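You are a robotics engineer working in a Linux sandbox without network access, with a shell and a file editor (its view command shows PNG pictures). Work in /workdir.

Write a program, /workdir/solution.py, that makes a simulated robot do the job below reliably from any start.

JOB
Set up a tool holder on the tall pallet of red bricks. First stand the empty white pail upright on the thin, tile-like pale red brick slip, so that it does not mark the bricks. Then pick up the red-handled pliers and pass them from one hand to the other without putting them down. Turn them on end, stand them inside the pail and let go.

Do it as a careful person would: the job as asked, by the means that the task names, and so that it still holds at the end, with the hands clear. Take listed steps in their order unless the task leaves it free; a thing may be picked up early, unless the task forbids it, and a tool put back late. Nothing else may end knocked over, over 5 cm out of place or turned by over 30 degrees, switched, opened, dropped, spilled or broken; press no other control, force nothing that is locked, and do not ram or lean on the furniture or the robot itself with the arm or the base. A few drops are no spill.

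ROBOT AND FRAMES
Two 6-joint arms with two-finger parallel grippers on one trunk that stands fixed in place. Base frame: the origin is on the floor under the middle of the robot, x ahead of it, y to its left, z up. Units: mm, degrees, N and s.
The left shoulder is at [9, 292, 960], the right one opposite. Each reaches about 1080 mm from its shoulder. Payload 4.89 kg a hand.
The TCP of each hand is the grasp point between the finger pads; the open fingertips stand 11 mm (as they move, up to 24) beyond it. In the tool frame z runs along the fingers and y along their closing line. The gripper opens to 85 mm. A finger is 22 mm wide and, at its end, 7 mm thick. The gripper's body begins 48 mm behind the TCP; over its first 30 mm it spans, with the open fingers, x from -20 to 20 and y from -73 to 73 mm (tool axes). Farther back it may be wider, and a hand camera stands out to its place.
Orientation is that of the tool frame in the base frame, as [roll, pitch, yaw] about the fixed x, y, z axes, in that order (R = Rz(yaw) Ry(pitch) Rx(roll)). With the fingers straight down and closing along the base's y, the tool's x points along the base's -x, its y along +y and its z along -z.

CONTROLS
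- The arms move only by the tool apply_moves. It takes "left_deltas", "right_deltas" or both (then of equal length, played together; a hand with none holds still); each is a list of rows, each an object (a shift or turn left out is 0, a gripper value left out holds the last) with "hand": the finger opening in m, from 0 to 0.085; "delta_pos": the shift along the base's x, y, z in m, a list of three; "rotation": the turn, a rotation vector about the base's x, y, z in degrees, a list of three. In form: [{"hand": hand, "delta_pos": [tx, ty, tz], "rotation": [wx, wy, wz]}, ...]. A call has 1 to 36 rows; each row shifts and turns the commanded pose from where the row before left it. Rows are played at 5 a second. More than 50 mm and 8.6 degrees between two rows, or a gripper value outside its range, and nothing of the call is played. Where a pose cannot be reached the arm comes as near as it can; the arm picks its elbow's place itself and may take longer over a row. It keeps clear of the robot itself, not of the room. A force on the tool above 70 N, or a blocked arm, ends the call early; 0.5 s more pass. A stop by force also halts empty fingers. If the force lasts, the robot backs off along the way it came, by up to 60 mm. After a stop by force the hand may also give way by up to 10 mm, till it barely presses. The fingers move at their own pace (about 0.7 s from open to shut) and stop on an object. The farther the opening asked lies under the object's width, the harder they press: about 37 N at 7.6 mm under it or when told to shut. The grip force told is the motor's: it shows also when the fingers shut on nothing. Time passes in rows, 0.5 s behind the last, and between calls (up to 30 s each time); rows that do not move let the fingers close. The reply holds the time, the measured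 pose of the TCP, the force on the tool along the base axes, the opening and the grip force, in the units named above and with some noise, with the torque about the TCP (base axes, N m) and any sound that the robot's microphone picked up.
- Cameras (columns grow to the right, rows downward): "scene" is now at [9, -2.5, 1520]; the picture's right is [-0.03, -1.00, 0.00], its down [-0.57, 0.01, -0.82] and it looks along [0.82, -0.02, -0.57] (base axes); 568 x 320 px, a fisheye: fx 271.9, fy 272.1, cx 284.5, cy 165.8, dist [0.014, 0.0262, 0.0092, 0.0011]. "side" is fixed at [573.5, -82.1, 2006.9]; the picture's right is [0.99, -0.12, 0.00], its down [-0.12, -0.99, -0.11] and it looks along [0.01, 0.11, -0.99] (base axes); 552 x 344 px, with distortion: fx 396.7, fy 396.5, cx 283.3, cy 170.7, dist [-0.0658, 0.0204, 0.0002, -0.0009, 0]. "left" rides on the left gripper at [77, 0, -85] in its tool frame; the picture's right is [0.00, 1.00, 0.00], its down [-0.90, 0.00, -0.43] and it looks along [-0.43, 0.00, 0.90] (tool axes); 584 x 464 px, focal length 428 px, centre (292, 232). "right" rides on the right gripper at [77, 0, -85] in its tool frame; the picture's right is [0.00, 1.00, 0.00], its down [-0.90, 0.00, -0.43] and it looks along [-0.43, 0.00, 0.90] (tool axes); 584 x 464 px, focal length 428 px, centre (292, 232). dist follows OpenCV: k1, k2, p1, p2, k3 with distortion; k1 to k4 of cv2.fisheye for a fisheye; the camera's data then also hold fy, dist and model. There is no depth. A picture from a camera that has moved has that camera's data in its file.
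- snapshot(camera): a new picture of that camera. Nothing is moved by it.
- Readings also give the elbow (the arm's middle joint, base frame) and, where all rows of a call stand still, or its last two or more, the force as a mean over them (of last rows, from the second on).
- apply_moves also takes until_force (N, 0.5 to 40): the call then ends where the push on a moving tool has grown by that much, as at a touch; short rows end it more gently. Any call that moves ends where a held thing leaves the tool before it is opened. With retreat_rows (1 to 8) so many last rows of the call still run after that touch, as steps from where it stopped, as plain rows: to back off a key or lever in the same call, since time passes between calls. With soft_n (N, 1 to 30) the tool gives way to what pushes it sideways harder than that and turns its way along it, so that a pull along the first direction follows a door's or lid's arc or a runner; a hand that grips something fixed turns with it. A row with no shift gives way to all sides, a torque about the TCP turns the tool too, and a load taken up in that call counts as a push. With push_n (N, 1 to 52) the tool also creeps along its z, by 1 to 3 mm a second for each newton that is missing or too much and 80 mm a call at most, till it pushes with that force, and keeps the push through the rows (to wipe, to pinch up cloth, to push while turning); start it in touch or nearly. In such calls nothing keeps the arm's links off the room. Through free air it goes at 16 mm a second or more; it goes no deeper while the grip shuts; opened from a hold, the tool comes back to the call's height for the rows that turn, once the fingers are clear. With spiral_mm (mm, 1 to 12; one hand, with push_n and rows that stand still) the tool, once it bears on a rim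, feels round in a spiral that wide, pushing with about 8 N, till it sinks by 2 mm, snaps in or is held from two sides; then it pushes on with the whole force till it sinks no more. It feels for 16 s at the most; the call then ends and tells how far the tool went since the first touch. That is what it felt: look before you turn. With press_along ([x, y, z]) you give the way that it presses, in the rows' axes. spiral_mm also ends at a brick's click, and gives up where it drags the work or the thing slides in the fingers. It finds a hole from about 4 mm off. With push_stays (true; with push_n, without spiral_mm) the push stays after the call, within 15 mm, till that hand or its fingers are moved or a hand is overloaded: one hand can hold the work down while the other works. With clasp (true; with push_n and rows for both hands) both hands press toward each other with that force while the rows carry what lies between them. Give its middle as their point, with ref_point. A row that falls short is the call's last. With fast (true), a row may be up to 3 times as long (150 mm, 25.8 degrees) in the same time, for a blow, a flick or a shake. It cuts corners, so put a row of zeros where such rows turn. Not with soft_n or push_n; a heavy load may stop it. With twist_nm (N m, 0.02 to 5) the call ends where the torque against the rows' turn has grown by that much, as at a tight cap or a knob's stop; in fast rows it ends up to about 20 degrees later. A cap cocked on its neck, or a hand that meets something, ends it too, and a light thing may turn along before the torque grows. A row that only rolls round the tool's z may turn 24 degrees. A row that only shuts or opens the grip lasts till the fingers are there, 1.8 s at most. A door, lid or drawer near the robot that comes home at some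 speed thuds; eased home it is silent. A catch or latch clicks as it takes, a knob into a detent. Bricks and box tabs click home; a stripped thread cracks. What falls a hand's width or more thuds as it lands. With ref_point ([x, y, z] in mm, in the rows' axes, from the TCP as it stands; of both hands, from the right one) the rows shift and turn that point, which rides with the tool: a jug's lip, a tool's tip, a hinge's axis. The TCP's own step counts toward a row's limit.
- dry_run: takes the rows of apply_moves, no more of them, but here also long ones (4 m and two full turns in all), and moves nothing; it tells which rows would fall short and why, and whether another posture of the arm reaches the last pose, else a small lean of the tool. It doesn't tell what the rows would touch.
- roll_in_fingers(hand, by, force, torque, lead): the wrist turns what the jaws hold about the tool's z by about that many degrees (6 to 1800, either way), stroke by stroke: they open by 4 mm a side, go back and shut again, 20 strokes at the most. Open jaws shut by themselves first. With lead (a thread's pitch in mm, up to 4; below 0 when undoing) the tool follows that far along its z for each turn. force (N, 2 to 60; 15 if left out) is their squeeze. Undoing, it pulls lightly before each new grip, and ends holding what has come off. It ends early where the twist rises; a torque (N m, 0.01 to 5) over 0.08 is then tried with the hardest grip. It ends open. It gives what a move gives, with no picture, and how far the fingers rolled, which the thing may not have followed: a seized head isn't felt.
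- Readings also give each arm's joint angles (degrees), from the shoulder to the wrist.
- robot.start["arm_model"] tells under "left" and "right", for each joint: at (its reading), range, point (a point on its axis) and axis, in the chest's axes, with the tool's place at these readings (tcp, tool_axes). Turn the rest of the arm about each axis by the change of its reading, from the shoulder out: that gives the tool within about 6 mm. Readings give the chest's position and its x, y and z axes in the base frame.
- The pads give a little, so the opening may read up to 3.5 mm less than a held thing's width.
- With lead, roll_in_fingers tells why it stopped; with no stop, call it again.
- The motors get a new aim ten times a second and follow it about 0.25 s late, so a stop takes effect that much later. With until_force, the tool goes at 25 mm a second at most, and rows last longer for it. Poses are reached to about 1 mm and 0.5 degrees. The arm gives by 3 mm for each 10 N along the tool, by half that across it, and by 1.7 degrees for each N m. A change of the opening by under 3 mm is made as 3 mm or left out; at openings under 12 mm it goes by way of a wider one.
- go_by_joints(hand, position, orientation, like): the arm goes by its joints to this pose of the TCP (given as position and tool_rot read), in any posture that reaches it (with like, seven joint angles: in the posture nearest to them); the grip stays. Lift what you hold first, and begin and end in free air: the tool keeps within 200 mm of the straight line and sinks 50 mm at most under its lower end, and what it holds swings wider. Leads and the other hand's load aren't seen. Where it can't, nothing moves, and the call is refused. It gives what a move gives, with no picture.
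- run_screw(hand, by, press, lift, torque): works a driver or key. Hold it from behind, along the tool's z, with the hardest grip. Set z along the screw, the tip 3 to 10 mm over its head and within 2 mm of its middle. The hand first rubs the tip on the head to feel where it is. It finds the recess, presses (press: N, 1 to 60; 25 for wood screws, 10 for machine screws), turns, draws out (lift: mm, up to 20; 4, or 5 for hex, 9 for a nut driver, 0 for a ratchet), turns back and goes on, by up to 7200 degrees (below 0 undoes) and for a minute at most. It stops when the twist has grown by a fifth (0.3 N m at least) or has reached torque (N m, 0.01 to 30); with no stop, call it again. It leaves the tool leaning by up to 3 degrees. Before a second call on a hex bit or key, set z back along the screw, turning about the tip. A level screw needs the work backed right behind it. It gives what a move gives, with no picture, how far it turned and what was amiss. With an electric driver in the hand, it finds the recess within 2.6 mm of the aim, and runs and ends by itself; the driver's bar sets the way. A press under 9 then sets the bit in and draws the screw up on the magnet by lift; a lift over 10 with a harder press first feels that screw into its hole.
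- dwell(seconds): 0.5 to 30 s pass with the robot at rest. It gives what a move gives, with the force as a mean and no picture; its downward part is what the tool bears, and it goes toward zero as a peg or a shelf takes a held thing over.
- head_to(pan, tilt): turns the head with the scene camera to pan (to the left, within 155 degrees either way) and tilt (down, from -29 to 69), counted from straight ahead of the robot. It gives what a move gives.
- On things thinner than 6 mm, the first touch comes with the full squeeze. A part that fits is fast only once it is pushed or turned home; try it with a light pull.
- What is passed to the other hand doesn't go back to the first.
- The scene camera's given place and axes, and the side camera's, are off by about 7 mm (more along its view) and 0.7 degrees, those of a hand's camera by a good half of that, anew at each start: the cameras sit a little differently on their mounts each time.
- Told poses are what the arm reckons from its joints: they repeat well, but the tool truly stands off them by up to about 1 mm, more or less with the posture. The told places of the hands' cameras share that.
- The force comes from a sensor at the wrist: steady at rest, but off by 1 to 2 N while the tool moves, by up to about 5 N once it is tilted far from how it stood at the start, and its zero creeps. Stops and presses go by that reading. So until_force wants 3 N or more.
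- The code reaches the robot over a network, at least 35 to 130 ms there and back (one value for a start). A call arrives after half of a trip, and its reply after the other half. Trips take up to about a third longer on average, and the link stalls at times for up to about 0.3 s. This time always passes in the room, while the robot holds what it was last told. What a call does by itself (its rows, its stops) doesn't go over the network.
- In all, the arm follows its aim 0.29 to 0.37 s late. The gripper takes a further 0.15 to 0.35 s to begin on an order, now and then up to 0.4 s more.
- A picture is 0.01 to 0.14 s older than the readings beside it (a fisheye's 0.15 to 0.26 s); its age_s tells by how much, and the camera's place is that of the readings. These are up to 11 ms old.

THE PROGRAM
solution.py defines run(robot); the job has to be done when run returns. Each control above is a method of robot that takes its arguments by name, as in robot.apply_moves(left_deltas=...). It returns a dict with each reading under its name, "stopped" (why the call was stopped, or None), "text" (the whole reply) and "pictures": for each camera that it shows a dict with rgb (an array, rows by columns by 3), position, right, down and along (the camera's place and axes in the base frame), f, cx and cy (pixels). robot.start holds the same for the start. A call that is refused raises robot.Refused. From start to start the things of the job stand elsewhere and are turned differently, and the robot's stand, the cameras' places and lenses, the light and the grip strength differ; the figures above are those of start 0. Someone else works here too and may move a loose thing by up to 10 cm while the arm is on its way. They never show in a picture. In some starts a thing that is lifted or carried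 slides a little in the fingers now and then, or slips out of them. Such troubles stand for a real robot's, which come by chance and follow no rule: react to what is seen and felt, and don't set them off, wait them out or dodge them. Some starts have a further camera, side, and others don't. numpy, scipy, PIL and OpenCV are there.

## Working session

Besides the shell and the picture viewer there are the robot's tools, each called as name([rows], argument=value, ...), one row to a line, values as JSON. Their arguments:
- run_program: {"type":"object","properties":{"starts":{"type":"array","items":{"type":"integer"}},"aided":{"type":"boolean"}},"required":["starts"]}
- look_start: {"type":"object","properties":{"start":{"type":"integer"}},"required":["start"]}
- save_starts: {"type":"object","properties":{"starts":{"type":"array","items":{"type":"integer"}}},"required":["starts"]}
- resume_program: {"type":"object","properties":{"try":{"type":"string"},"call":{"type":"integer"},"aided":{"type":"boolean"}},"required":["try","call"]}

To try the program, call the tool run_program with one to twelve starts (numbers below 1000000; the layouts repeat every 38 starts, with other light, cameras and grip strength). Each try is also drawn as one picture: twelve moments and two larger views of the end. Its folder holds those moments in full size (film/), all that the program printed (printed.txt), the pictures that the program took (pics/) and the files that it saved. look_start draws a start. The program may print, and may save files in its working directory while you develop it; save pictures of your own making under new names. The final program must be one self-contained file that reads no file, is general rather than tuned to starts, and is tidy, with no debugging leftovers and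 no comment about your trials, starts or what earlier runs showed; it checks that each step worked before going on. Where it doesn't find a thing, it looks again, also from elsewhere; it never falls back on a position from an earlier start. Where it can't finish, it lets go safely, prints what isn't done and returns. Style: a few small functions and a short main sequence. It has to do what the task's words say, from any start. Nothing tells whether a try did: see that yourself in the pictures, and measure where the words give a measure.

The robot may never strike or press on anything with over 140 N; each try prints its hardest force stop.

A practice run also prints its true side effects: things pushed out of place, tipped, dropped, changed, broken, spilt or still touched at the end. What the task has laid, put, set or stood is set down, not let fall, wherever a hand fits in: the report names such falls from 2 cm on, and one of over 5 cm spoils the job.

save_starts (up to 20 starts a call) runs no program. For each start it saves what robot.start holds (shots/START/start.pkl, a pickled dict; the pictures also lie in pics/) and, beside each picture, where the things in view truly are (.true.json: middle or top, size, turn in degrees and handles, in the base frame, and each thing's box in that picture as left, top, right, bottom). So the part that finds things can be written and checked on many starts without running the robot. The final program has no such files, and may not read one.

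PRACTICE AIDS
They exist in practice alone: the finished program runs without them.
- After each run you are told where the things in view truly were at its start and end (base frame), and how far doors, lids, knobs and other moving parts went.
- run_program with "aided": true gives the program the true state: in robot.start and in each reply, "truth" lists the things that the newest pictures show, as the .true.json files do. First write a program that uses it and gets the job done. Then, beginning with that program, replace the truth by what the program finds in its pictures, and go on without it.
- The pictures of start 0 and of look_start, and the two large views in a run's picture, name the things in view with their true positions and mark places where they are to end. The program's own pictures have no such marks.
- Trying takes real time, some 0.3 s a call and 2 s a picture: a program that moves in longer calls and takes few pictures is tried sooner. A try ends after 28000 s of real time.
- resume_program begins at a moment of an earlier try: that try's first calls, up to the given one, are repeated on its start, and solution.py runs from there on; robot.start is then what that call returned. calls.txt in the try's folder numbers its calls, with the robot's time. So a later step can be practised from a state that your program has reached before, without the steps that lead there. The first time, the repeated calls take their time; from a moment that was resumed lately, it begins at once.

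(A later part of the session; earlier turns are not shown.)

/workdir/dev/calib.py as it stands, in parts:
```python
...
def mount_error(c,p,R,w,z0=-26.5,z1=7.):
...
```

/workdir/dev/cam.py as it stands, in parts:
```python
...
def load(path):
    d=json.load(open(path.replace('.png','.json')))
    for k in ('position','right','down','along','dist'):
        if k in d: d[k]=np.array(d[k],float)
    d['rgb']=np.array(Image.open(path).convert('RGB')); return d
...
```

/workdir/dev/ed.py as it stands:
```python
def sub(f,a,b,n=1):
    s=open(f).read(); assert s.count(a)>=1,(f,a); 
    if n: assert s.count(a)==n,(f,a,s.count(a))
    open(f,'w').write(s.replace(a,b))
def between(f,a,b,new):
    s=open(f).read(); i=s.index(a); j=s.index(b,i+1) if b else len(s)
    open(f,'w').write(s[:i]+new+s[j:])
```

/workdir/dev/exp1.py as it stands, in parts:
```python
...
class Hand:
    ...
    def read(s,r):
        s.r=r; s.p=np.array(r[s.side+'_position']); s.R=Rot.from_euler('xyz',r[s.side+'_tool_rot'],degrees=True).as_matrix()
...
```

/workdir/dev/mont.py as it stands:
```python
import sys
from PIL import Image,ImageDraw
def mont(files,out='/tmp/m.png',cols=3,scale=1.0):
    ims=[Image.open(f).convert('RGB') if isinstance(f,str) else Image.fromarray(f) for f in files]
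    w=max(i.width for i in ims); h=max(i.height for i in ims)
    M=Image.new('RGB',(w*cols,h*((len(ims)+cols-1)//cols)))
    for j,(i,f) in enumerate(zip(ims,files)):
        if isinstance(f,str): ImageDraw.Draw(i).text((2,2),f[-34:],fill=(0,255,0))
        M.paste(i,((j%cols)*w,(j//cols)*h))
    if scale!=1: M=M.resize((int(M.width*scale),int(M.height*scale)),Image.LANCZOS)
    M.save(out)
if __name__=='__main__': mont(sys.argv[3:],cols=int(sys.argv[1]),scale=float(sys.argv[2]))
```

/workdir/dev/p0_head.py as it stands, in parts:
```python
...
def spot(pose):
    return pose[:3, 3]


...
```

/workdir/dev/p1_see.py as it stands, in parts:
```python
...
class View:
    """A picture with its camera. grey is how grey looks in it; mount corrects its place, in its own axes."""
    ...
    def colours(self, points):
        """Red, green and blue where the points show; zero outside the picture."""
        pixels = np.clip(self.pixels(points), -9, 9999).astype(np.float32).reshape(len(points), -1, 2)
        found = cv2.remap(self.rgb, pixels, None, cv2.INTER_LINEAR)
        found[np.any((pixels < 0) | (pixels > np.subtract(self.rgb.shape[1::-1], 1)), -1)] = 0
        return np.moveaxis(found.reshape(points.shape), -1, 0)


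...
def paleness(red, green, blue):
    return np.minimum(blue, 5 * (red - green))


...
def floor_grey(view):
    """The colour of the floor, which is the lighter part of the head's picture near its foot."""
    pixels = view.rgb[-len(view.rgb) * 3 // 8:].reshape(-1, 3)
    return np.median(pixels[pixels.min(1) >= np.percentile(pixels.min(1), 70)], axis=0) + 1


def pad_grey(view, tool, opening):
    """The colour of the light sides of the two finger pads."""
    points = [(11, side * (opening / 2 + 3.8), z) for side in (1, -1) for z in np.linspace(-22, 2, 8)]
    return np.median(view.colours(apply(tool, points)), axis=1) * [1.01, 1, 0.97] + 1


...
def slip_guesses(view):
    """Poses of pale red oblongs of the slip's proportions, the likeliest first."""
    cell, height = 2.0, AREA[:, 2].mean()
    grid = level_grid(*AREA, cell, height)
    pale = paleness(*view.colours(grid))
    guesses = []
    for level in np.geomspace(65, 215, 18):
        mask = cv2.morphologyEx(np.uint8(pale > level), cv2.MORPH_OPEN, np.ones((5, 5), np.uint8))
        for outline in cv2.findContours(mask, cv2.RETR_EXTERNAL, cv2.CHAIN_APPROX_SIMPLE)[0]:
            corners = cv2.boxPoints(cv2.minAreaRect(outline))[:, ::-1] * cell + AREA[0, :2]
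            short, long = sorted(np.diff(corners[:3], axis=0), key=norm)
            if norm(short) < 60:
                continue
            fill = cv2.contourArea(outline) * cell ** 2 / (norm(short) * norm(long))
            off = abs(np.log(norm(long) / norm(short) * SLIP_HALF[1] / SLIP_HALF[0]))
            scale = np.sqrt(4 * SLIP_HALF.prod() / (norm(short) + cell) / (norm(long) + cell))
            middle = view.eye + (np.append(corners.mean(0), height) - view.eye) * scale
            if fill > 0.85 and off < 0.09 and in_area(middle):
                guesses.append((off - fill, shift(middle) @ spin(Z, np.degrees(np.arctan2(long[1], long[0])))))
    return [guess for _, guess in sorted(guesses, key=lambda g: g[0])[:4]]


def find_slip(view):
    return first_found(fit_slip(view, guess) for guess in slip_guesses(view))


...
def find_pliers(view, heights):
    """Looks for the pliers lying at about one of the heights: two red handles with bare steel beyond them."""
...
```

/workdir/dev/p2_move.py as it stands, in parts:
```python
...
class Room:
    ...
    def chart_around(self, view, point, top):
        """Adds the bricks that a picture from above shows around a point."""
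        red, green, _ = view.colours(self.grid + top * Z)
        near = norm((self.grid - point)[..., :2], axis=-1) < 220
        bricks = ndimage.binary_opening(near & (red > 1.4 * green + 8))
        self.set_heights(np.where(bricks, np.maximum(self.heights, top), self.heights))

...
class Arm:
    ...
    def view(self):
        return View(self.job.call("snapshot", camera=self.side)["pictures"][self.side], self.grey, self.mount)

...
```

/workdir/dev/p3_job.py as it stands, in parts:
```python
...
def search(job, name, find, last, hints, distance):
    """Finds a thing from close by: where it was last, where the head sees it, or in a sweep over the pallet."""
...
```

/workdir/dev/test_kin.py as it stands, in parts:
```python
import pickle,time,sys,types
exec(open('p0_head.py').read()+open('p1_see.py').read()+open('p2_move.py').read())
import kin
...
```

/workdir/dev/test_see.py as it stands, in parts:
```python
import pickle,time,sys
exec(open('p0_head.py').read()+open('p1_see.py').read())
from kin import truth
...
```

run_program(starts=[4204,4243,4282,4321,4360,4399,4438,4477,4516,4555,4594,4633])

```text
start 4204: the program ran to its end; ended at 123 s after 67 calls; force stops 0; side effects: none; picture: runs/009_start4204/film.png
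truly, at the start (base frame, mm): gravel pail middle [388.0, 109.0, 1005.0], turned 165.0 degrees; brick slip middle [616.0, -122.0, 1066.0], turned 157.0 degrees; pliers middle [821.0, 15.0, 1065.0], turned 96.0 degrees; gravel pail top [388.0, 109.0, 949.0], turned 165.0 degrees; facing brick middle [628.0, -292.0, 1085.0], turned -173.0 degrees; facing brick middle [609.0, -99.0, 1001.0], turned -175.0 degrees; facing brick middle [613.0, -165.0, 1001.0], turned -174.0 degrees; facing brick middle [599.0, -34.0, 1000.0], turned -174.0 degrees; facing brick middle [621.0, -231.0, 1001.0], turned -174.0 degrees; facing brick middle [596.0, 32.0, 1000.0], turned -174.0 degrees; facing brick middle [625.0, -297.0, 1001.0], turned -175.0 degrees
truly, at the end (base frame, mm): gravel pail middle [618.0, -124.0, 1135.0], turned 113.0 degrees; brick slip middle [616.0, -122.0, 1066.0], turned 157.0 degrees; pliers middle [579.0, -103.0, 1162.0], turned -39.0 degrees; gravel pail top [618.0, -124.0, 1079.0], turned 113.0 degrees; facing brick middle [628.0, -292.0, 1085.0], turned -173.0 degrees; facing brick middle [632.0, -362.0, 1000.0], turned -174.0 degrees; facing brick middle [642.0, -428.0, 1001.0], turned -175.0 degrees; facing brick middle [625.0, -297.0, 1001.0], turned -175.0 degrees; facing brick middle [645.0, -493.0, 1001.0], turned -174.0 degrees; facing brick middle [621.0, -231.0, 1001.0], turned -174.0 degrees
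The pliers stand in the pail on the slip.

start 4243: the program ran to its end; ended at 153 s after 82 calls; force stops 0; side effects: none; picture: runs/009_start4243/film.png
truly, at the start (base frame, mm): gravel pail middle [474.0, 218.0, 1005.0], turned -84.0 degrees; brick slip middle [653.0, -60.0, 1066.0], turned 156.0 degrees; pliers middle [862.0, 70.0, 1065.0], turned 94.0 degrees; gravel pail top [474.0, 218.0, 949.0], turned -84.0 degrees; facing brick middle [660.0, -230.0, 1085.0], turned -174.0 degrees; facing brick middle [647.0, -38.0, 1001.0], turned -176.0 degrees; facing brick middle [649.0, -104.0, 1001.0], turned -176.0 degrees; facing brick middle [639.0, 28.0, 1000.0], turned -176.0 degrees; facing brick middle [655.0, -169.0, 1001.0], turned -176.0 degrees; facing brick middle [638.0, 94.0, 1000.0], turned -176.0 degrees; facing brick middle [657.0, -236.0, 1001.0], turned -176.0 degrees
truly, at the end (base frame, mm): gravel pail middle [653.0, -60.0, 1135.0], turned -129.0 degrees; brick slip middle [653.0, -60.0, 1066.0], turned 156.0 degrees; pliers middle [607.0, -52.0, 1163.0], turned -1.0 degrees; gravel pail top [653.0, -60.0, 1079.0], turned -129.0 degrees; facing brick middle [660.0, -230.0, 1085.0], turned -174.0 degrees; facing brick middle [670.0, -367.0, 1001.0], turned -176.0 degrees; facing brick middle [671.0, -433.0, 1001.0], turned -176.0 degrees; facing brick middle [662.0, -301.0, 1000.0], turned -176.0 degrees
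Trouble: stopped in row 3 (left hand): the held thing left the tool.
The pliers stand in the pail on the slip.

start 4282: the program ran to its end; ended at 121 s after 68 calls; force stops 0; side effects: none; picture: runs/009_start4282/film.png
truly, at the start (base frame, mm): gravel pail middle [487.0, 174.0, 1005.0], turned 162.0 degrees; brick slip middle [668.0, -128.0, 1066.0], turned 146.0 degrees; pliers middle [895.0, -34.0, 1065.0], turned 84.0 degrees; gravel pail top [487.0, 174.0, 949.0], turned 162.0 degrees; facing brick middle [646.0, -297.0, 1085.0], turned 176.0 degrees; facing brick middle [656.0, -170.0, 1001.0], turned 174.0 degrees; facing brick middle [666.0, -105.0, 1001.0], turned 174.0 degrees; facing brick middle [668.0, -39.0, 1000.0], turned 175.0 degrees; facing brick middle [652.0, -236.0, 1001.0], turned 174.0 degrees; facing brick middle [643.0, -302.0, 1001.0], turned 174.0 degrees; facing brick middle [678.0, 27.0, 1000.0], turned 175.0 degrees
truly, at the end (base frame, mm): gravel pail middle [670.0, -127.0, 1135.0], turned 118.0 degrees; brick slip middle [668.0, -128.0, 1066.0], turned 146.0 degrees; pliers middle [631.0, -107.0, 1162.0], turned -38.0 degrees; gravel pail top [670.0, -127.0, 1079.0], turned 118.0 degrees; facing brick middle [646.0, -297.0, 1085.0], turned 176.0 degrees; facing brick middle [633.0, -433.0, 1001.0], turned 174.0 degrees; facing brick middle [637.0, -367.0, 1000.0], turned 174.0 degrees; facing brick middle [624.0, -498.0, 1001.0], turned 174.0 degrees; facing brick middle [643.0, -302.0, 1001.0], turned 174.0 degrees; facing brick middle [620.0, -565.0, 1001.0], turned 174.0 degrees
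The pliers stand in the pail on the slip.

start 4321: the program ran to its end; ended at 118 s after 66 calls; force stops 0; side effects: none; picture: runs/009_start4321/film.png
truly, at the start (base frame, mm): gravel pail middle [499.0, 17.0, 1005.0], turned -157.0 degrees; brick slip middle [702.0, -33.0, 1066.0], turned 146.0 degrees; pliers middle [930.0, 62.0, 1065.0], turned 85.0 degrees; gravel pail top [499.0, 17.0, 949.0], turned -157.0 degrees; facing brick middle [681.0, -202.0, 1085.0], turned 176.0 degrees; facing brick middle [678.0, -207.0, 1001.0], turned 174.0 degrees; facing brick middle [687.0, -141.0, 1001.0], turned 175.0 degrees; facing brick middle [672.0, -272.0, 1000.0], turned 175.0 degrees; facing brick middle [691.0, -75.0, 1001.0], turned 175.0 degrees; facing brick middle [713.0, 122.0, 1000.0], turned 175.0 degrees; facing brick middle [703.0, 56.0, 1000.0], turned 175.0 degrees
truly, at the end (base frame, mm): gravel pail middle [704.0, -31.0, 1135.0], turned -124.0 degrees; brick slip middle [702.0, -33.0, 1066.0], turned 146.0 degrees; pliers middle [659.0, -21.0, 1163.0], turned -6.0 degrees; gravel pail top [704.0, -32.0, 1079.0], turned -124.0 degrees; facing brick middle [659.0, -403.0, 1001.0], turned 174.0 degrees; facing brick middle [656.0, -470.0, 1001.0], turned 174.0 degrees; facing brick middle [681.0, -202.0, 1085.0], turned 176.0 degrees; facing brick middle [669.0, -338.0, 1001.0], turned 174.0 degrees; facing brick middle [648.0, -535.0, 1001.0], turned 174.0 degrees
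The pliers stand in the pail on the slip.

start 4360: the program ran to its end; ended at 123 s after 66 calls; force stops 0; side effects: none; picture: runs/009_start4360/film.png
truly, at the start (base frame, mm): gravel pail middle [649.0, 7.0, 1005.0], turned -35.0 degrees; brick slip middle [825.0, -204.0, 1066.0], turned -168.0 degrees; pliers middle [916.0, 26.0, 1065.0], turned 130.0 degrees; gravel pail top [649.0, 7.0, 949.0], turned -35.0 degrees
truly, at the end (base frame, mm): gravel pail middle [826.0, -205.0, 1135.0], turned -38.0 degrees; brick slip middle [825.0, -204.0, 1066.0], turned -168.0 degrees; pliers middle [782.0, -193.0, 1163.0], turned -10.0 degrees; gravel pail top [826.0, -205.0, 1079.0], turned -38.0 degrees
The pliers stand in the pail on the slip.

start 4399: the program ran to its end; ended at 114 s after 66 calls; force stops 0; side effects: none; picture: runs/009_start4399/film.png
truly, at the start (base frame, mm): gravel pail middle [493.0, 33.0, 1005.0], turned -129.0 degrees; brick slip middle [688.0, -60.0, 1066.0], turned 145.0 degrees; pliers middle [918.0, 30.0, 1065.0], turned 83.0 degrees; gravel pail top [493.0, 33.0, 949.0], turned -129.0 degrees; facing brick middle [663.0, -228.0, 1085.0], turned 175.0 degrees; facing brick middle [660.0, -233.0, 1001.0], turned 173.0 degrees; facing brick middle [670.0, -167.0, 1001.0], turned 173.0 degrees; facing brick middle [653.0, -298.0, 1000.0], turned 173.0 degrees; facing brick middle [676.0, -101.0, 1001.0], turned 173.0 degrees; facing brick middle [648.0, -364.0, 1001.0], turned 173.0 degrees; facing brick middle [637.0, -429.0, 1001.0], turned 173.0 degrees; facing brick middle [686.0, -36.0, 1001.0], turned 173.0 degrees; facing brick middle [702.0, 95.0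, 1000.0], turned 174.0 degrees; facing brick middle [690.0, 30.0, 1000.0], turned 173.0 degrees; facing brick middle [632.0, -495.0, 1001.0], turned 173.0 degrees
truly, at the end (base frame, mm): gravel pail middle [690.0, -56.0, 1135.0], turned -99.0 degrees; brick slip middle [688.0, -60.0, 1066.0], turned 145.0 degrees; pliers middle [645.0, -45.0, 1163.0], turned -8.0 degrees; gravel pail top [690.0, -56.0, 1079.0], turned -99.0 degrees; facing brick middle [663.0, -228.0, 1085.0], turned 175.0 degrees; facing brick middle [637.0, -429.0, 1001.0], turned 173.0 degrees; facing brick middle [632.0, -495.0, 1001.0], turned 173.0 degrees; facing brick middle [648.0, -364.0, 1001.0], turned 173.0 degrees; facing brick middle [623.0, -560.0, 1001.0], turned 173.0 degrees; facing brick middle [653.0, -298.0, 1000.0], turned 173.0 degrees
The pliers stand in the pail on the slip.

start 4438: the program ran to its end; ended at 122 s after 67 calls; force stops 0; side effects: none; picture: runs/009_start4438/film.png
truly, at the start (base frame, mm): gravel pail middle [435.0, 190.0, 1005.0], turned -177.0 degrees; brick slip middle [664.0, -79.0, 1066.0], turned 156.0 degrees; pliers middle [873.0, 53.0, 1065.0], turned 94.0 degrees; gravel pail top [435.0, 190.0, 949.0], turned -177.0 degrees; facing brick middle [648.0, 76.0, 1000.0], turned -176.0 degrees; facing brick middle [672.0, -249.0, 1085.0], turned -174.0 degrees; facing brick middle [658.0, -56.0, 1001.0], turned -176.0 degrees; facing brick middle [650.0, 9.0, 1000.0], turned -176.0 degrees; facing brick middle [660.0, -122.0, 1001.0], turned -176.0 degrees; facing brick middle [667.0, -188.0, 1001.0], turned -176.0 degrees; facing brick middle [670.0, -255.0, 1001.0], turned -176.0 degrees
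truly, at the end (base frame, mm): gravel pail middle [665.0, -81.0, 1135.0], turned 135.0 degrees; brick slip middle [664.0, -79.0, 1066.0], turned 156.0 degrees; pliers middle [621.0, -68.0, 1163.0], turned -14.0 degrees; gravel pail top [665.0, -81.0, 1079.0], turned 135.0 degrees; facing brick middle [672.0, -249.0, 1085.0], turned -174.0 degrees; facing brick middle [683.0, -386.0, 1001.0], turned -176.0 degrees
The pliers stand in the pail on the slip.

start 4477: the program ran to its end; ended at 126 s after 68 calls; force stops 0; side effects: none; picture: runs/009_start4477/film.png
truly, at the start (base frame, mm): gravel pail middle [436.0, 108.0, 1005.0], turned -8.0 degrees; brick slip middle [633.0, -176.0, 1066.0], turned 148.0 degrees; pliers middle [859.0, -76.0, 1065.0], turned 86.0 degrees; gravel pail top [436.0, 108.0, 949.0], turned -8.0 degrees; facing brick middle [615.0, -345.0, 1085.0], turned 178.0 degrees; facing brick middle [623.0, -218.0, 1001.0], turned 176.0 degrees; facing brick middle [620.0, -284.0, 1001.0], turned 176.0 degrees; facing brick middle [631.0, -152.0, 1001.0], turned 176.0 degrees; facing brick middle [612.0, -350.0, 1001.0], turned 176.0 degrees; facing brick middle [632.0, -87.0, 1000.0], turned 176.0 degrees; facing brick middle [608.0, -415.0, 1000.0], turned 176.0 degrees; facing brick middle [640.0, -20.0, 1000.0], turned 176.0 degrees; facing brick middle [606.0, -482.0, 1001.0], turned 176.0 degrees
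truly, at the end (base frame, mm): gravel pail middle [634.0, -176.0, 1135.0], turned -49.0 degrees; brick slip middle [633.0, -176.0, 1066.0], turned 148.0 degrees; pliers middle [589.0, -166.0, 1163.0], turned -9.0 degrees; gravel pail top [634.0, -176.0, 1079.0], turned -49.0 degrees; facing brick middle [615.0, -345.0, 1085.0], turned 178.0 degrees; facing brick middle [608.0, -415.0, 1000.0], turned 176.0 degrees; facing brick middle [612.0, -350.0, 1001.0], turned 176.0 degrees; facing brick middle [606.0, -482.0, 1001.0], turned 176.0 degrees; facing brick middle [598.0, -547.0, 1001.0], turned 176.0 degrees; facing brick middle [620.0, -284.0, 1001.0], turned 176.0 degrees; facing brick middle [623.0, -218.0, 1001.0], turned 176.0 degrees; facing brick middle [595.0, -614.0, 1001.0], turned 176.0 degrees
The pliers stand in the pail on the slip.

start 4516: the program ran to its end; ended at 172 s after 94 calls; force stops 0; side effects: none; picture: runs/009_start4516/film.png
truly, at the start (base frame, mm): gravel pail middle [417.0, 116.0, 1005.0], turned 123.0 degrees; brick slip middle [626.0, -80.0, 1066.0], turned 153.0 degrees; pliers middle [840.0, 41.0, 1065.0], turned 91.0 degrees; gravel pail top [417.0, 116.0, 949.0], turned 123.0 degrees; facing brick middle [625.0, -250.0, 1085.0], turned -177.0 degrees; facing brick middle [619.0, -123.0, 1001.0], turned -179.0 degrees; facing brick middle [621.0, -57.0, 1001.0], turned -179.0 degrees; facing brick middle [616.0, 8.0, 1000.0], turned -178.0 degrees; facing brick middle [618.0, 75.0, 1000.0], turned -178.0 degrees; facing brick middle [623.0, -189.0, 1001.0], turned -179.0 degrees; facing brick middle [622.0, -256.0, 1001.0], turned -179.0 degrees
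truly, at the end (base frame, mm): gravel pail middle [623.0, -80.0, 1135.0], turned 83.0 degrees; brick slip middle [626.0, -80.0, 1066.0], turned 153.0 degrees; pliers middle [578.0, -70.0, 1163.0], turned -7.0 degrees; gravel pail top [623.0, -80.0, 1079.0], turned 83.0 degrees; facing brick middle [625.0, -250.0, 1085.0], turned -177.0 degrees; facing brick middle [629.0, -387.0, 1001.0], turned -179.0 degrees; facing brick middle [627.0, -453.0, 1001.0], turned -179.0 degrees; facing brick middle [624.0, -321.0, 1000.0], turned -179.0 degrees; facing brick middle [631.0, -520.0, 1001.0], turned -179.0 degrees; facing brick middle [622.0, -256.0, 1001.0], turned -179.0 degrees
Trouble: stopped in row 3 (left hand): the held thing left the tool.
The pliers stand in the pail on the slip.

start 4555: the program ran to its end; ended at 117 s after 68 calls; force stops 0; side effects: none; picture: runs/009_start4555/film.png
truly, at the start (base frame, mm): gravel pail middle [481.0, 162.0, 1005.0], turned -166.0 degrees; brick slip middle [635.0, -123.0, 1066.0], turned 149.0 degrees; pliers middle [858.0, -18.0, 1065.0], turned 87.0 degrees; gravel pail top [481.0, 162.0, 949.0], turned -166.0 degrees; facing brick middle [622.0, -293.0, 1085.0], turned 179.0 degrees; facing brick middle [626.0, -166.0, 1001.0], turned 177.0 degrees; facing brick middle [625.0, -232.0, 1001.0], turned 177.0 degrees; facing brick middle [632.0, -100.0, 1001.0], turned 177.0 degrees; facing brick middle [619.0, -298.0, 1001.0], turned 177.0 degrees; facing brick middle [632.0, -34.0, 1000.0], turned 177.0 degrees; facing brick middle [616.0, -363.0, 1000.0], turned 177.0 degrees; facing brick middle [639.0, 32.0, 1000.0], turned 177.0 degrees
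truly, at the end (base frame, mm): gravel pail middle [636.0, -120.0, 1135.0], turned 152.0 degrees; brick slip middle [635.0, -123.0, 1066.0], turned 149.0 degrees; pliers middle [592.0, -106.0, 1163.0], turned -13.0 degrees; gravel pail top [636.0, -120.0, 1079.0], turned 152.0 degrees; facing brick middle [622.0, -293.0, 1085.0], turned 179.0 degrees; facing brick middle [616.0, -430.0, 1001.0], turned 177.0 degrees; facing brick middle [616.0, -363.0, 1000.0], turned 177.0 degrees; facing brick middle [609.0, -495.0, 1001.0], turned 177.0 degrees; facing brick middle [619.0, -298.0, 1001.0], turned 177.0 degrees; facing brick middle [609.0, -562.0, 1001.0], turned 177.0 degrees; facing brick middle [625.0, -232.0, 1001.0], turned 177.0 degrees
The pliers stand in the pail on the slip.

start 4594: the program ran to its end; ended at 122 s after 67 calls; force stops 0; side effects: none; picture: runs/009_start4594/film.png
truly, at the start (base frame, mm): gravel pail middle [424.0, -35.0, 1005.0], turned 63.0 degrees; brick slip middle [630.0, -162.0, 1066.0], turned 151.0 degrees; pliers middle [849.0, -48.0, 1065.0], turned 90.0 degrees; gravel pail top [424.0, -35.0, 949.0], turned 63.0 degrees; facing brick middle [624.0, -332.0, 1085.0], turned -179.0 degrees; facing brick middle [624.0, -271.0, 1001.0], turned 180.0 degrees; facing brick middle [623.0, -205.0, 1001.0], turned 180.0 degrees; facing brick middle [621.0, -338.0, 1001.0], turned 179.0 degrees; facing brick middle [626.0, -139.0, 1001.0], turned 179.0 degrees; facing brick middle [627.0, -7.0, 1000.0], turned 180.0 degrees; facing brick middle [621.0, -403.0, 1000.0], turned 179.0 degrees; facing brick middle [623.0, -73.0, 1000.0], turned 180.0 degrees; facing brick middle [624.0, -469.0,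 1001.0], turned 179.0 degrees; facing brick middle [620.0, -535.0, 1001.0], turned 179.0 degrees
truly, at the end (base frame, mm): gravel pail middle [627.0, -161.0, 1135.0], turned 77.0 degrees; brick slip middle [630.0, -162.0, 1066.0], turned 151.0 degrees; pliers middle [581.0, -153.0, 1163.0], turned -1.0 degrees; gravel pail top [627.0, -161.0, 1079.0], turned 77.0 degrees; facing brick middle [624.0, -332.0, 1085.0], turned -179.0 degrees; facing brick middle [621.0, -403.0, 1000.0], turned 179.0 degrees; facing brick middle [621.0, -338.0, 1001.0], turned 179.0 degrees; facing brick middle [624.0, -469.0, 1001.0], turned 179.0 degrees; facing brick middle [620.0, -535.0, 1001.0], turned 179.0 degrees; facing brick middle [624.0, -271.0, 1001.0], turned 180.0 degrees
The pliers stand in the pail on the slip.

start 4633: the program ran to its end; ended at 128 s after 68 calls; force stops 0; side effects: none; picture: runs/009_start4633/film.png
truly, at the start (base frame, mm): gravel pail middle [449.0, 72.0, 1005.0], turned 177.0 degrees; brick slip middle [647.0, -102.0, 1066.0], turned 148.0 degrees; pliers middle [873.0, -3.0, 1065.0], turned 86.0 degrees; gravel pail top [449.0, 72.0, 949.0], turned 177.0 degrees; facing brick middle [630.0, -272.0, 1085.0], turned 177.0 degrees; facing brick middle [637.0, -145.0, 1001.0], turned 176.0 degrees; facing brick middle [634.0, -211.0, 1001.0], turned 176.0 degrees; facing brick middle [645.0, -79.0, 1001.0], turned 175.0 degrees; facing brick middle [655.0, 53.0, 1000.0], turned 176.0 degrees; facing brick middle [626.0, -277.0, 1001.0], turned 175.0 degrees; facing brick middle [646.0, -13.0, 1000.0], turned 176.0 degrees; facing brick middle [622.0, -342.0, 1000.0], turned 176.0 degrees
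truly, at the end (base frame, mm): gravel pail middle [646.0, -103.0, 1135.0], turned 144.0 degrees; brick slip middle [647.0, -102.0, 1066.0], turned 148.0 degrees; pliers middle [603.0, -91.0, 1163.0], turned -12.0 degrees; gravel pail top [646.0, -104.0, 1079.0], turned 144.0 degrees; facing brick middle [630.0, -272.0, 1085.0], turned 177.0 degrees; facing brick middle [620.0, -408.0, 1001.0], turned 175.0 degrees; facing brick middle [612.0, -473.0, 1001.0], turned 176.0 degrees; facing brick middle [622.0, -342.0, 1000.0], turned 176.0 degrees; facing brick middle [609.0, -540.0, 1001.0], turned 175.0 degrees; facing brick middle [626.0, -277.0, 1001.0], turned 175.0 degrees; facing brick middle [603.0, -605.0, 1001.0], turned 176.0 degrees
The pliers stand in the pail on the slip.
```

```bash
cd /workdir && for d in runs/00[678]_*; do python3 - $d <<'EOF'
import sys,re
L=open(sys.argv[1]+'/log.txt').read().splitlines()
for i,l in enumerate(L):
    if 'plan_pliers' in l and 'TROUBLE' not in l:
        z=re.search(r'z\[([^,]*),([^,]*)',l).groups(); o=f'{sys.argv[1][5:]} {z} '
        for m in L[i+1:i+8]:
            g=re.search(r'(left|right) (\d+) (\S*) +p \[.*?, .*?, (.*?)\] w (\S+) F \[.*?, .*?, (.*?)\]',m)
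            if g and g[3]!='0.08': o+=f'| z{g[4]} w{g[5]} F{g[6]} '+('LEFT' if 'left the tool' in m else '')
            if 'see_held' in m: o+=re.sub(' +',' ',m.split('grip')[1])[:42]; break
        print(o)
EOF
done; ls runs/009_start4516/pics | tr '\n' ' '
```

```text
006_start1013 ('-0.64', ' 0.0') | z1075.4 w80.4 F0.8 | z1080.2 w49.6 F9.2 
006_start1052 ('-0.84', ' -0.07') | z1072.5 w80.3 F0.1 | z1077.8 w49.6 F-0.7 
006_start1091 ('-0.83', ' -0.15') | z1073.4 w80.2 F3.7 | z1079.2 w50.0 F4.7 
006_start1130 ('-0.64', ' 0.0') | z1074.2 w80.4 F3.4 | z1080.6 w49.6 F13.3 
006_start1130 ('-0.64', ' 0.0') | z1074.3 w80.0 F2.2 | z1081.4 w49.6 F1.0 
006_start1169 ('-0.83', ' -0.15') | z1072.8 w80.3 F3.5 | z1077.4 w50.4 F11.1 
006_start1208 ('-0.64', ' 0.0') | z1076.6 w80.3 F-4.0 | z1081.2 w49.5 F4.8 
006_start1247 ('-0.84', ' 0.0') | z1074.1 w80.4 F3.8 | z1079.4 w49.6 F2.0 
006_start1286 ('-0.64', ' 0.0') | z1076.4 w80.4 F1.3 | z1081.8 w49.6 F11.5 
006_start1325 ('-0.77', ' 0.0') | z1073.9 w80.4 F0.2 | z1079.0 w49.2 F9.2 
006_start1364 ('-0.77', ' 0.0') | z1074.3 w80.3 F6.0 | z1079.6 w49.3 F15.4 
006_start1403 ('-0.84', ' 0.0') | z1073.3 w80.3 F0.3 | z1078.4 w49.2 F-0.5 
006_start1442 ('-0.79', ' -0.29') | z1072.6 w80.5 F3.5 | z1078.5 w51.5 F4.4 
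007_start2014 ('-0.77', ' 0.0') | z1073.8 w80.5 F1.8 | z1079.4 w49.2 F0.2  [ 6. -0.3 13.8] z[-0.78, -0.0, -0.63] x[-
007_start2053 ('-0.64', ' 0.0') | z1073.8 w80.0 F2.0 | z1081.0 w49.6 F-0.2  [ 1.9 0.1 15.6] z[-0.66, 0.0, -0.75] x[-0
007_start2092 ('-0.84', ' -0.07') | z1072.9 w80.4 F2.4 | z1077.7 w50.0 F1.2  [ 8.8 1.2 11.9] z[-0.86, -0.07, -0.51] x[
007_start2131 ('-0.77', ' 0.0') | z1073.7 w80.4 F1.7 | z1079.1 w49.6 F0.1  [ 5.3 -0.4 14.2] z[-0.77, -0.0, -0.63] x[
007_start2170 ('-0.77', ' 0.0') | z1073.0 w80.5 F1.9 | z1078.8 w49.5 F-0.1  [ 4.8 -0.4 14.2] z[-0.77, 0.0, -0.63] x[-
007_start2209 ('-0.83', ' -0.15') | z1073.2 w80.3 F0.7 | z1078.4 w50.7 F0.2  [ 8.6 1.7 13.2] z[-0.84, -0.12, -0.52] x[
007_start2248 ('-0.77', ' 0.0') | z1074.0 w80.3 F2.3 | z1080.0 w49.1 F1.3  [ 6.4 -0.4 14. ] z[-0.78, 0.0, -0.62] x[-
007_start2287 ('-0.84', ' 0.0') | z1073.2 w80.3 F3.0 | z1078.5 w49.2 F1.5  [ 8.8 -0.7 12.1] z[-0.86, 0.0, -0.52] x[-
007_start2326 ('-0.83', ' -0.15') | z1073.1 w80.5 F4.9 | z1078.6 w50.8 F6.4  [ 8.6 2. 13.2] z[-0.84, -0.13, -0.52] x[-
007_start2365 ('-0.84', ' 0.0') | z1073.9 w80.2 F1.5 | z1079.1 w49.3 F0.0  [ 8.6 0. 12.9] z[-0.85, 0.0, -0.52] x[-0.
007_start2404 ('-0.64', ' 0.0') | z1075.1 w80.5 F0.7 | z1081.6 w50.0 F0.8  [ 0.2 0.3 16.2] z[-0.64, 0.0, -0.77] x[-0
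007_start2443 ('-0.84', ' 0.0') | z1073.1 w80.4 F2.1 | z1078.5 w49.1 F0.6  [ 9.5 0.1 11.8] z[-0.86, -0.01, -0.5] x[-
008_start2014 ('-0.77', ' 0.0') | z1073.9 w80.5 F1.7 | z1080.2 w49.2 F2.6  [ 6.7 -0.2 14. ] z[-0.78, 0.0, -0.63] x[-
008_start2053 ('-0.64', ' 0.0') | z1073.6 w80.0 F1.5 | z1080.7 w49.6 F0.5  [ 1.7 0.6 15.4] z[-0.65, -0.0, -0.76] x[-
008_start3016 ('-0.77', ' 0.0') | z1073.5 w80.3 F1.0 | z1079.2 w49.3 F-0.2  [ 5.1 0. 13.8] z[-0.78, 0.0, -0.63] x[-0.
008_start3055 ('-0.64', ' 0.0') | z1074.0 w80.5 F0.6 | z1081.3 w49.7 F-1.4  [ 1.1 -0. 16.5] z[-0.65, -0.01, -0.76] x[
008_start3094 ('-0.77', ' 0.0') | z1073.8 w80.3 F2.1 | z1079.6 w49.2 F1.3  [ 6. 0.3 14.3] z[-0.78, -0.0, -0.62] x[-0
008_start3133 ('-0.64', ' 0.0') | z1073.4 w80.2 F3.4 | z1080.5 w49.6 F2.4 | z1125.2 w38.8 F1.7 LEFT
008_start3133 ('-0.64', ' 0.0') | z1073.2 w80.2 F3.1 | z1080.3 w49.6 F2.0  [ 1. 0. 15.5] z[-0.66, 0.0, -0.75] x[-0.7
008_start3172 ('-0.84', ' 0.0') | z1072.6 w80.3 F3.3 | z1077.6 w49.1 F1.0  [ 8.9 0. 11.9] z[-0.86, -0.01, -0.51] x[-
008_start3211 ('-0.84', ' -0.07') | z1073.7 w80.4 F-2.3 | z1078.7 w49.6 F-3.0  [ 7.9 0.8 12.3] z[-0.85, -0.08, -0.52] x[
008_start3250 ('-0.77', ' 0.0') | z1072.8 w80.5 F1.7 | z1078.9 w49.1 F-0.2  [ 7.6 0.1 14.6] z[-0.79, -0.01, -0.62] x[
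008_start3289 ('-0.77', ' 0.0') | z1074.2 w80.3 F0.7 | z1080.2 w49.3 F-0.8  [ 5.5 0.5 14.8] z[-0.78, -0.01, -0.63] x[
008_start3328 ('-0.64', ' 0.0') | z1074.0 w80.4 F-0.5 | z1081.6 w49.6 F-1.2  [ 2.6 1. 16.9] z[-0.65, -0.0, -0.76] x[-0
008_start3367 ('-0.84', ' 0.0') | z1073.1 w80.4 F1.6 | z1078.5 w49.2 F-0.3  [ 9.1 -0. 12.8] z[-0.85, 0.0, -0.52] x[-0
000_left.json 000_left.png 000_right.json 000_right.png 000_scene.json 000_scene.png 000_side.json 000_side.png 006_scene.json 006_scene.png 007_scene.json 007_scene.png 009_right.json 009_right.png 012_right.json 012_right.png 017_scene.json 017_scene.png 019_right.json 019_right.png 024_scene.json 024_scene.png 026_left.json 026_left.png 032_right.json 032_right.png 040_right.json 040_right.png 047_right.json 047_right.png 050_scene.json 050_scene.png 052_left.json 052_left.png 057_left.json 057_left.png 069_right.json 069_right.png 075_left.json 075_left.png 079_left.json 079_left.png 086_left.json 086_left.png 088_left.json 088_left.png 092_left.json 092_left.png 093_right.json 093_right.png 097_right.json 097_right.png 102_right.json 102_right.png 106_right.json 106_right.png 108_right.json 108_right.png 115_right.json 115_right.png 
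```

```bash
cd /workdir && P=runs/009_start4516/pics; python3 dev/mont.py 3 0.8 $P/007_scene.png $P/009_right.png $P/012_right.png $P/017_scene.png $P/019_right.png $P/040_right.png; cat dev/cam.py | head -40; cat $P/009_right.json
```

```text
import numpy as np,cv2,json,pickle
from PIL import Image
from kin import *
def load(path):
    d=json.load(open(path.replace('.png','.json')))
    for k in ('position','right','down','along','dist'):
        if k in d: d[k]=np.array(d[k],float)
    d['rgb']=np.array(Image.open(path).convert('RGB')); return d
def project(c,P):
    d=(np.asarray(P,float)-c['position'])@np.array([c['right'],c['down'],c['along']]).T
    x,y=d[...,0]/d[...,2],d[...,1]/d[...,2]; r=np.hypot(x,y)+1e-9
    s=1
    if c.get('model')=='fisheye':
        t=np.arctan(r);k=c['dist']; s=t*(1+k[0]*t**2+k[1]*t**4+k[2]*t**6+k[3]*t**8)/r
    elif c.get('model')=='radial':
        k=c['dist']; s=1+k[0]*r*r+k[1]*r**4
    return np.stack([c['cx']+c['f']*x*s,c['cy']+c.get('fy',c['f'])*y*s],-1)
{"position": [548.3, -115.2, 1385.9], "right": [0.2036, 0.962, 0.182], "down": [0.9279, -0.2488, 0.2776], "along": [0.3123, 0.1124, -0.9433], "f": 427.8, "cx": 292.0, "cy": 232.0, "age_s": 0.05}
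```

View /tmp/m.png

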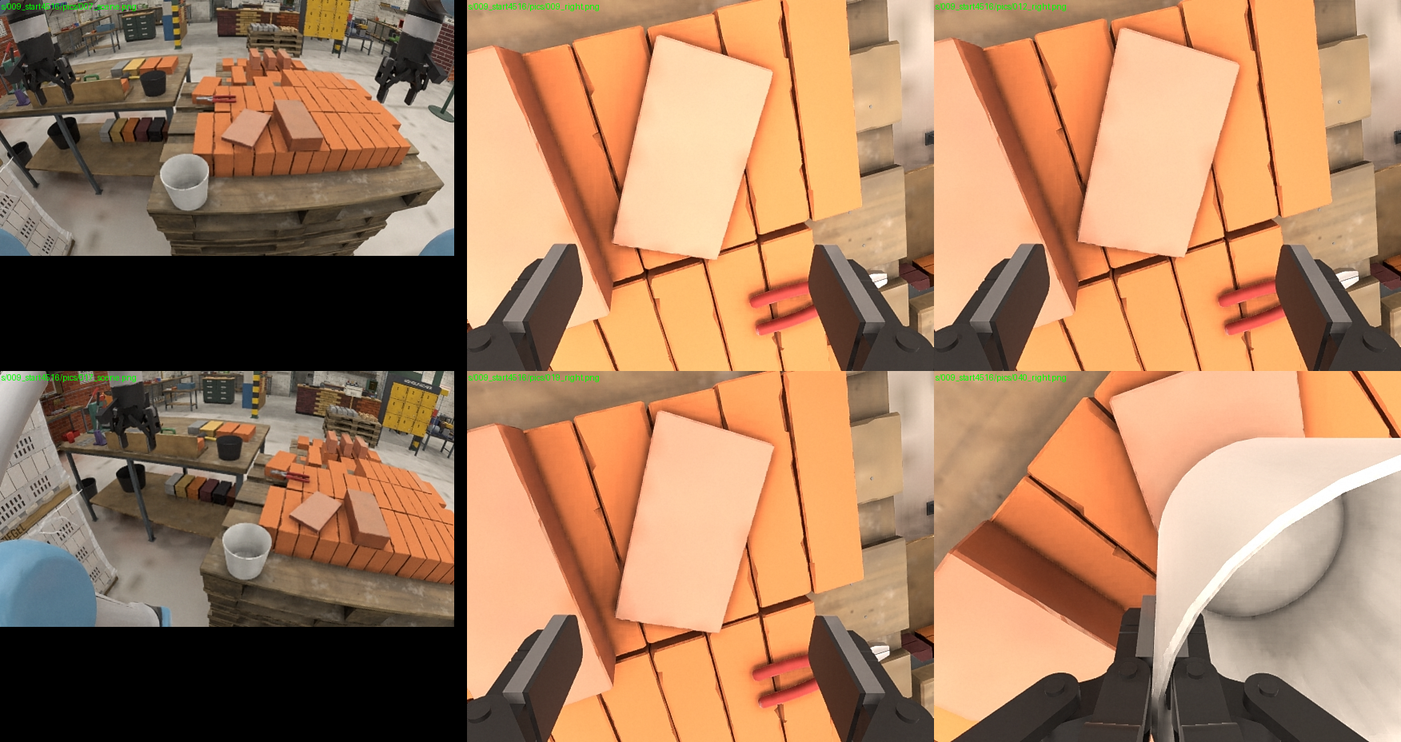

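```bash
cd /workdir/dev && cat > seeh.py <<'EOF'
import glob,os,time,pickle,json
exec(''.join(open(f'/workdir/dev/{n}.py').read() for n in ('p0_head','p1_see','p2_move','p3_job')))
from cam import load
np.set_printoptions(precision=1,suppress=True,linewidth=200)
def tool_of(pic):
    """tool pose from a hand camera's told pose"""
    A=np.array([[0,1,0],[-0.9035,0,-0.4286],[-0.4286,0,0.9035]]); C=np.array([pic['right'],pic['down'],pic['along']])
    T=np.eye(4); T[:3,:3]=C.T@A; T[:3,3]=pic['position']-T[:3,:3]@[77,0,-85]; return T
_c={}
def view_of(path):
    d=os.path.dirname(path); side=path.split('_')[-1][:-4]; pic=load(path)
    if side=='scene': return View(pic,floor_grey(View(pic)))
    if (d,side) not in _c:
        p0=load(f'{d}/000_{side}.png'); T=tool_of(p0); m=mount_error(View(p0),T,85.1); _c[d,side]=pad_grey(View(p0,mount=m),T,85.1),m
    return View(pic,*_c[d,side])
EOF
python3 - <<'EOF'
from seeh import *
from seeh import _c
P='/workdir/runs/009_start4516/pics/'
for n in ('009','012','019'):
    v=view_of(P+n+'_right.png'); raw=load(P+n+'_right.png')['rgb']
    print(n,raw[180,280],v.rgb[180,280],raw[150,450],v.rgb[150,450],raw.mean((0,1)),(raw[...,0]>250).mean().round(2),find_slip(v) is not None)
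print(_c)
for d in sorted(glob.glob('/workdir/runs/00[89]*')):
    print(d[-4:],' '.join(f"{f.split('_')[-1][0]}{(load(f)['rgb'][...,0]>250).mean()*100:.0f}/{load(f)['rgb'].mean():.0f}" for f in sorted(glob.glob(d+'/pics/*t.png'))))
EOF
```

```text
009 [254 223 179] [230.4 223.2 195.9] [254 191 114] [230.9 192.1 126.1] [213.3 160.1 113.9] 0.56 False
012 [255 210 168] [231.  209.7 184.3] [255 182 109] [231.2 182.3 119.7] [210.1 151.4 107.3] 0.54 False
019 [255 206 165] [231.1 205.4 180.1] [255 179 108] [231.4 178.1 117.2] [206.4 146.3 103.9] 0.52 True
{('/workdir/runs/009_start4516/pics', 'right'): (array([127.7, 115.9, 105.9]), array([ 1.9, -0. , -6. ]))}
2014 l0/114 r0/112 r0/129 l0/105 r0/110 l0/119 r0/97 r1/125 r0/116 r0/119 l0/98 l0/98 l0/112 l0/95 r0/114 r0/109 r0/120 r1/115 r0/107 r0/115
2053 l5/141 r12/141 r28/146 l17/125 l6/129 l13/134 l54/170 r17/132 l38/132 l51/140 l32/127 l20/120 r15/129 r0/111 r30/139 r24/138 r3/127 r16/136
3016 l0/124 r15/145 r23/144 l5/124 l0/113 l0/137 l0/143 l0/121 l24/131 l0/118 l0/122 l18/126 r17/132 r17/123 r19/134 r29/143 r18/136 r33/153
3055 l0/116 r0/123 r0/125 l0/129 r0/119 r0/122 r0/132 l24/129 l0/112 l0/122 l0/118 l0/100 r7/130 r0/101 r0/120 r0/118 r1/126 r17/140
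3094 l0/107 r0/108 r0/112 l0/117 r0/107 r0/112 r2/120 l0/101 l0/108 l0/106 l0/111 l0/109 r0/112 r0/104 r0/117 r15/121 r0/110 r0/123
3133 l0/103 r0/103 r0/134 l0/104 r0/112 r0/116 r4/128 r0/108 l0/113 r2/126 l0/116 l0/113 l0/106 l0/113 l0/101 r0/107 r0/100 r1/121 r10/123 r5/122 r0/115
3172 l0/117 r0/123 r0/140 l0/130 r0/138 r2/142 r21/151 r12/133 l0/118 l0/110 l0/129 l0/122 r12/134 r14/126 r27/144 r2/129 r11/141 r11/144
3211 l0/124 r0/118 r0/131 l2/136 r0/111 r0/132 r0/128 r21/134 l25/129 l38/134 l1/122 l18/126 r0/117 r10/115 r0/123 r19/131 r0/123 r17/139
3250 l4/137 r0/126 r1/133 l13/145 r0/129 r1/128 r0/129 l27/129 l11/125 l44/138 l1/122 l26/127 r0/116 r0/114 r20/132 r5/128 r6/129 r0/127
3289 l0/103 r0/95 r0/107 l0/106 l0/100 l0/113 l0/118 l7/114 l0/108 l0/114 l16/119 l3/112 r0/108 r0/95 r0/99 r0/93 r0/105 r0/108
3328 l1/120 r0/116 r0/123 l9/134 r0/105 r0/115 r0/114 r0/109 l3/124 l0/121 l0/140 l0/134 r0/106 r0/98 r0/100 r0/116 r0/115 r0/116
3367 l3/133 r2/139 r8/139 l6/146 r0/124 r0/135 r2/140 r7/136 l9/132 l0/123 l1/130 l1/128 r0/117 r0/108 r3/129 r12/131 r5/131 r0/134
4204 l2/123 r0/124 r1/133 l2/132 r0/116 r0/123 r24/140 l18/123 l17/126 l37/131 l37/132 l0/118 r10/129 r0/103 r10/126 r1/123 r13/130 r4/131
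4243 l1/117 r0/112 r0/129 l7/135 r0/112 r0/123 r5/130 l1/122 l0/116 r0/126 l0/112 l0/111 l0/115 l5/117 l2/111 r11/130 r0/102 r26/135 r19/130 r0/120 r21/140
4282 l0/112 r12/140 r0/130 l0/114 r0/127 r0/125 r0/130 r0/123 l0/107 l0/115 l0/117 l3/123 r0/119 r0/103 r0/123 r1/122 r3/127 r5/131
4321 l4/150 r9/155 l53/170 l9/154 l6/148 l0/146 l32/161 l23/145 l38/150 l36/147 l23/146 l39/149 r46/160 r18/139 r35/160 r27/146 r8/149 r38/169
4360 l1/123 r6/147 r14/138 l15/139 r0/116 r0/131 r7/128 l17/120 l21/124 l5/123 l0/139 l4/141 r0/104 r0/100 r0/110 r32/138 r11/128 r0/136
4399 l0/120 r6/130 r14/139 l0/126 l0/116 l0/124 l1/124 l1/116 l24/123 l0/114 l32/127 l0/107 r0/120 r16/118 r22/130 r0/108 r8/126 r0/127
4438 l0/99 r0/110 r0/122 l0/106 r0/99 r0/110 r0/123 l0/104 l0/95 l0/98 l0/99 l0/88 r0/104 r0/100 r0/109 r0/105 r0/111 r0/119
4477 l4/130 r0/120 r0/133 l2/128 r0/111 r0/126 r0/129 r0/110 l36/133 l25/130 l25/130 l25/131 r0/117 r0/103 r0/113 r0/118 r0/117 r0/125
4516 l0/119 r20/140 r56/162 r54/156 r52/152 l6/137 r9/143 r30/156 r39/148 l1/117 l0/112 r34/148 l3/120 l0/116 l0/115 l1/120 l0/107 r38/130 r35/127 r34/134 r31/139 r26/139 r32/139
4555 l0/117 r0/111 r0/122 l0/128 r0/108 r0/119 r0/107 r0/106 l40/137 l14/131 l0/119 l0/117 r0/112 r0/99 r0/108 r0/113 r0/117 r0/111
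4594 l0/96 r0/110 r0/136 r0/136 r0/112 r0/129 r0/134 r0/112 l0/95 l0/96 l0/88 l0/92 r0/114 r0/105 r0/127 r0/123 r0/124 r0/122
4633 l0/121 r0/111 r0/119 l1/133 r0/118 r0/122 r0/111 r0/123 l18/126 l2/121 l2/121 l0/113 r0/105 r0/96 r0/109 r0/106 r0/122 r0/126
```

```bash
cd /workdir/dev && python3 - <<'EOF'
from ed import *
sub('p1_see.py','''    return np.minimum(blue, 5 * (red - green))''','''    """How light a reddish colour is. Where it is very bright the red is clipped, and green over blue tells."""
    return np.minimum(blue, np.maximum(5 * (red - green), 9 * (green - blue) * (green > 190)))''')
sub('p1_see.py','np.geomspace(65, 215, 18)','np.geomspace(52, 230, 22)')
sub('p2_move.py','''        red, green, _ = view.colours(self.grid + top * Z)''','''        red, green, blue = view.colours(self.grid + top * Z)''')
sub('p2_move.py','near & (red > 1.4 * green + 8))','near & (red > np.minimum(1.4 * green + 8, blue + 85)))')
EOF
nproc; cat > t_gain.py <<'EOF'
from seeh import *
import seeh,cam
from multiprocessing import Pool
cv2.setNumThreads(1)
def gained(path,g):
    view_of(path); d=os.path.dirname(path); side=path.split('_')[-1][:-4]; pic=load(path)
    pic['rgb']=np.clip(pic['rgb']*g,0,255).astype(np.uint8); return View(pic,*seeh._c[d,side])
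def one(d):
    fs=[f for f in sorted(glob.glob(d+'/pics/*t.png')) if '/000_' not in f]
    o=d[-4:]
    k=0
    for name,find in (('slip',find_slip),('pail',find_pail),('pliers',lambda v:find_pliers(v,(1063,953)))):
        def ok(f):
            v=view_of(f); p=find(v)
            return p is not None and abs(norm(spot(p)-v.eye)-(330 if name=='slip' else 270))<45
        k=next(i for i in range(k,len(fs)) if (name=='slip' and i==0) or ok(fs[i])); f=fs[k]
        ref=find(view_of(f)); o+=f' | {name} '
        m=load(f)['rgb'].mean()
        for level in (70,90,m,150,165,180):
            p=find(gained(f,level/m)); o+=' X' if p is None or ref is None else f' {norm(spot(p)-spot(ref)):.0f}'
        if name=='pail': k+=4
    return o
with Pool(4) as p:
    for o in p.imap(one,sorted(glob.glob('/workdir/runs/00[89]*'))): print(o)
EOF
OMP_NUM_THREADS=1 OPENBLAS_NUM_THREADS=1 timeout 550 python3 t_gain.py
```

```text
2
2014 | slip  1 0 0 0 0 0 | pail  0 0 0 0 1 2 | pliers  0 1 0 0 0 1
2053 | slip  0 0 0 0 0 0 | pail  0 0 0 2 2 3 | pliers  1 1 0 0 0 1
3016 | slip  1 0 0 0 0 0 | pail  0 0 0 0 0 1 | pliers  0 4 0 0 1 1
3055 | slip  1 0 0 0 0 0 | pail  0 0 0 1 2 3 | pliers  2 2 0 1 1 2
3094 | slip  1 0 0 0 0 0 | pail  0 0 0 1 0 1 | pliers  0 0 0 2 0 1
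3133 | slip  0 0 0 0 0 0 | pail  0 0 0 1 1 1 | pliers  0 0 0 1 0 1
3172 | slip  1 0 0 0 0 0 | pail  0 0 0 0 1 2 | pliers  1 0 0 0 0 0
3211 | slip  1 0 0 0 0 0 | pail  0 0 0 1 0 1 | pliers  1 0 0 1 1 0
3250 | slip  0 0 0 0 0 0 | pail  0 0 0 1 2 3 | pliers  1 0 0 1 1 2
```

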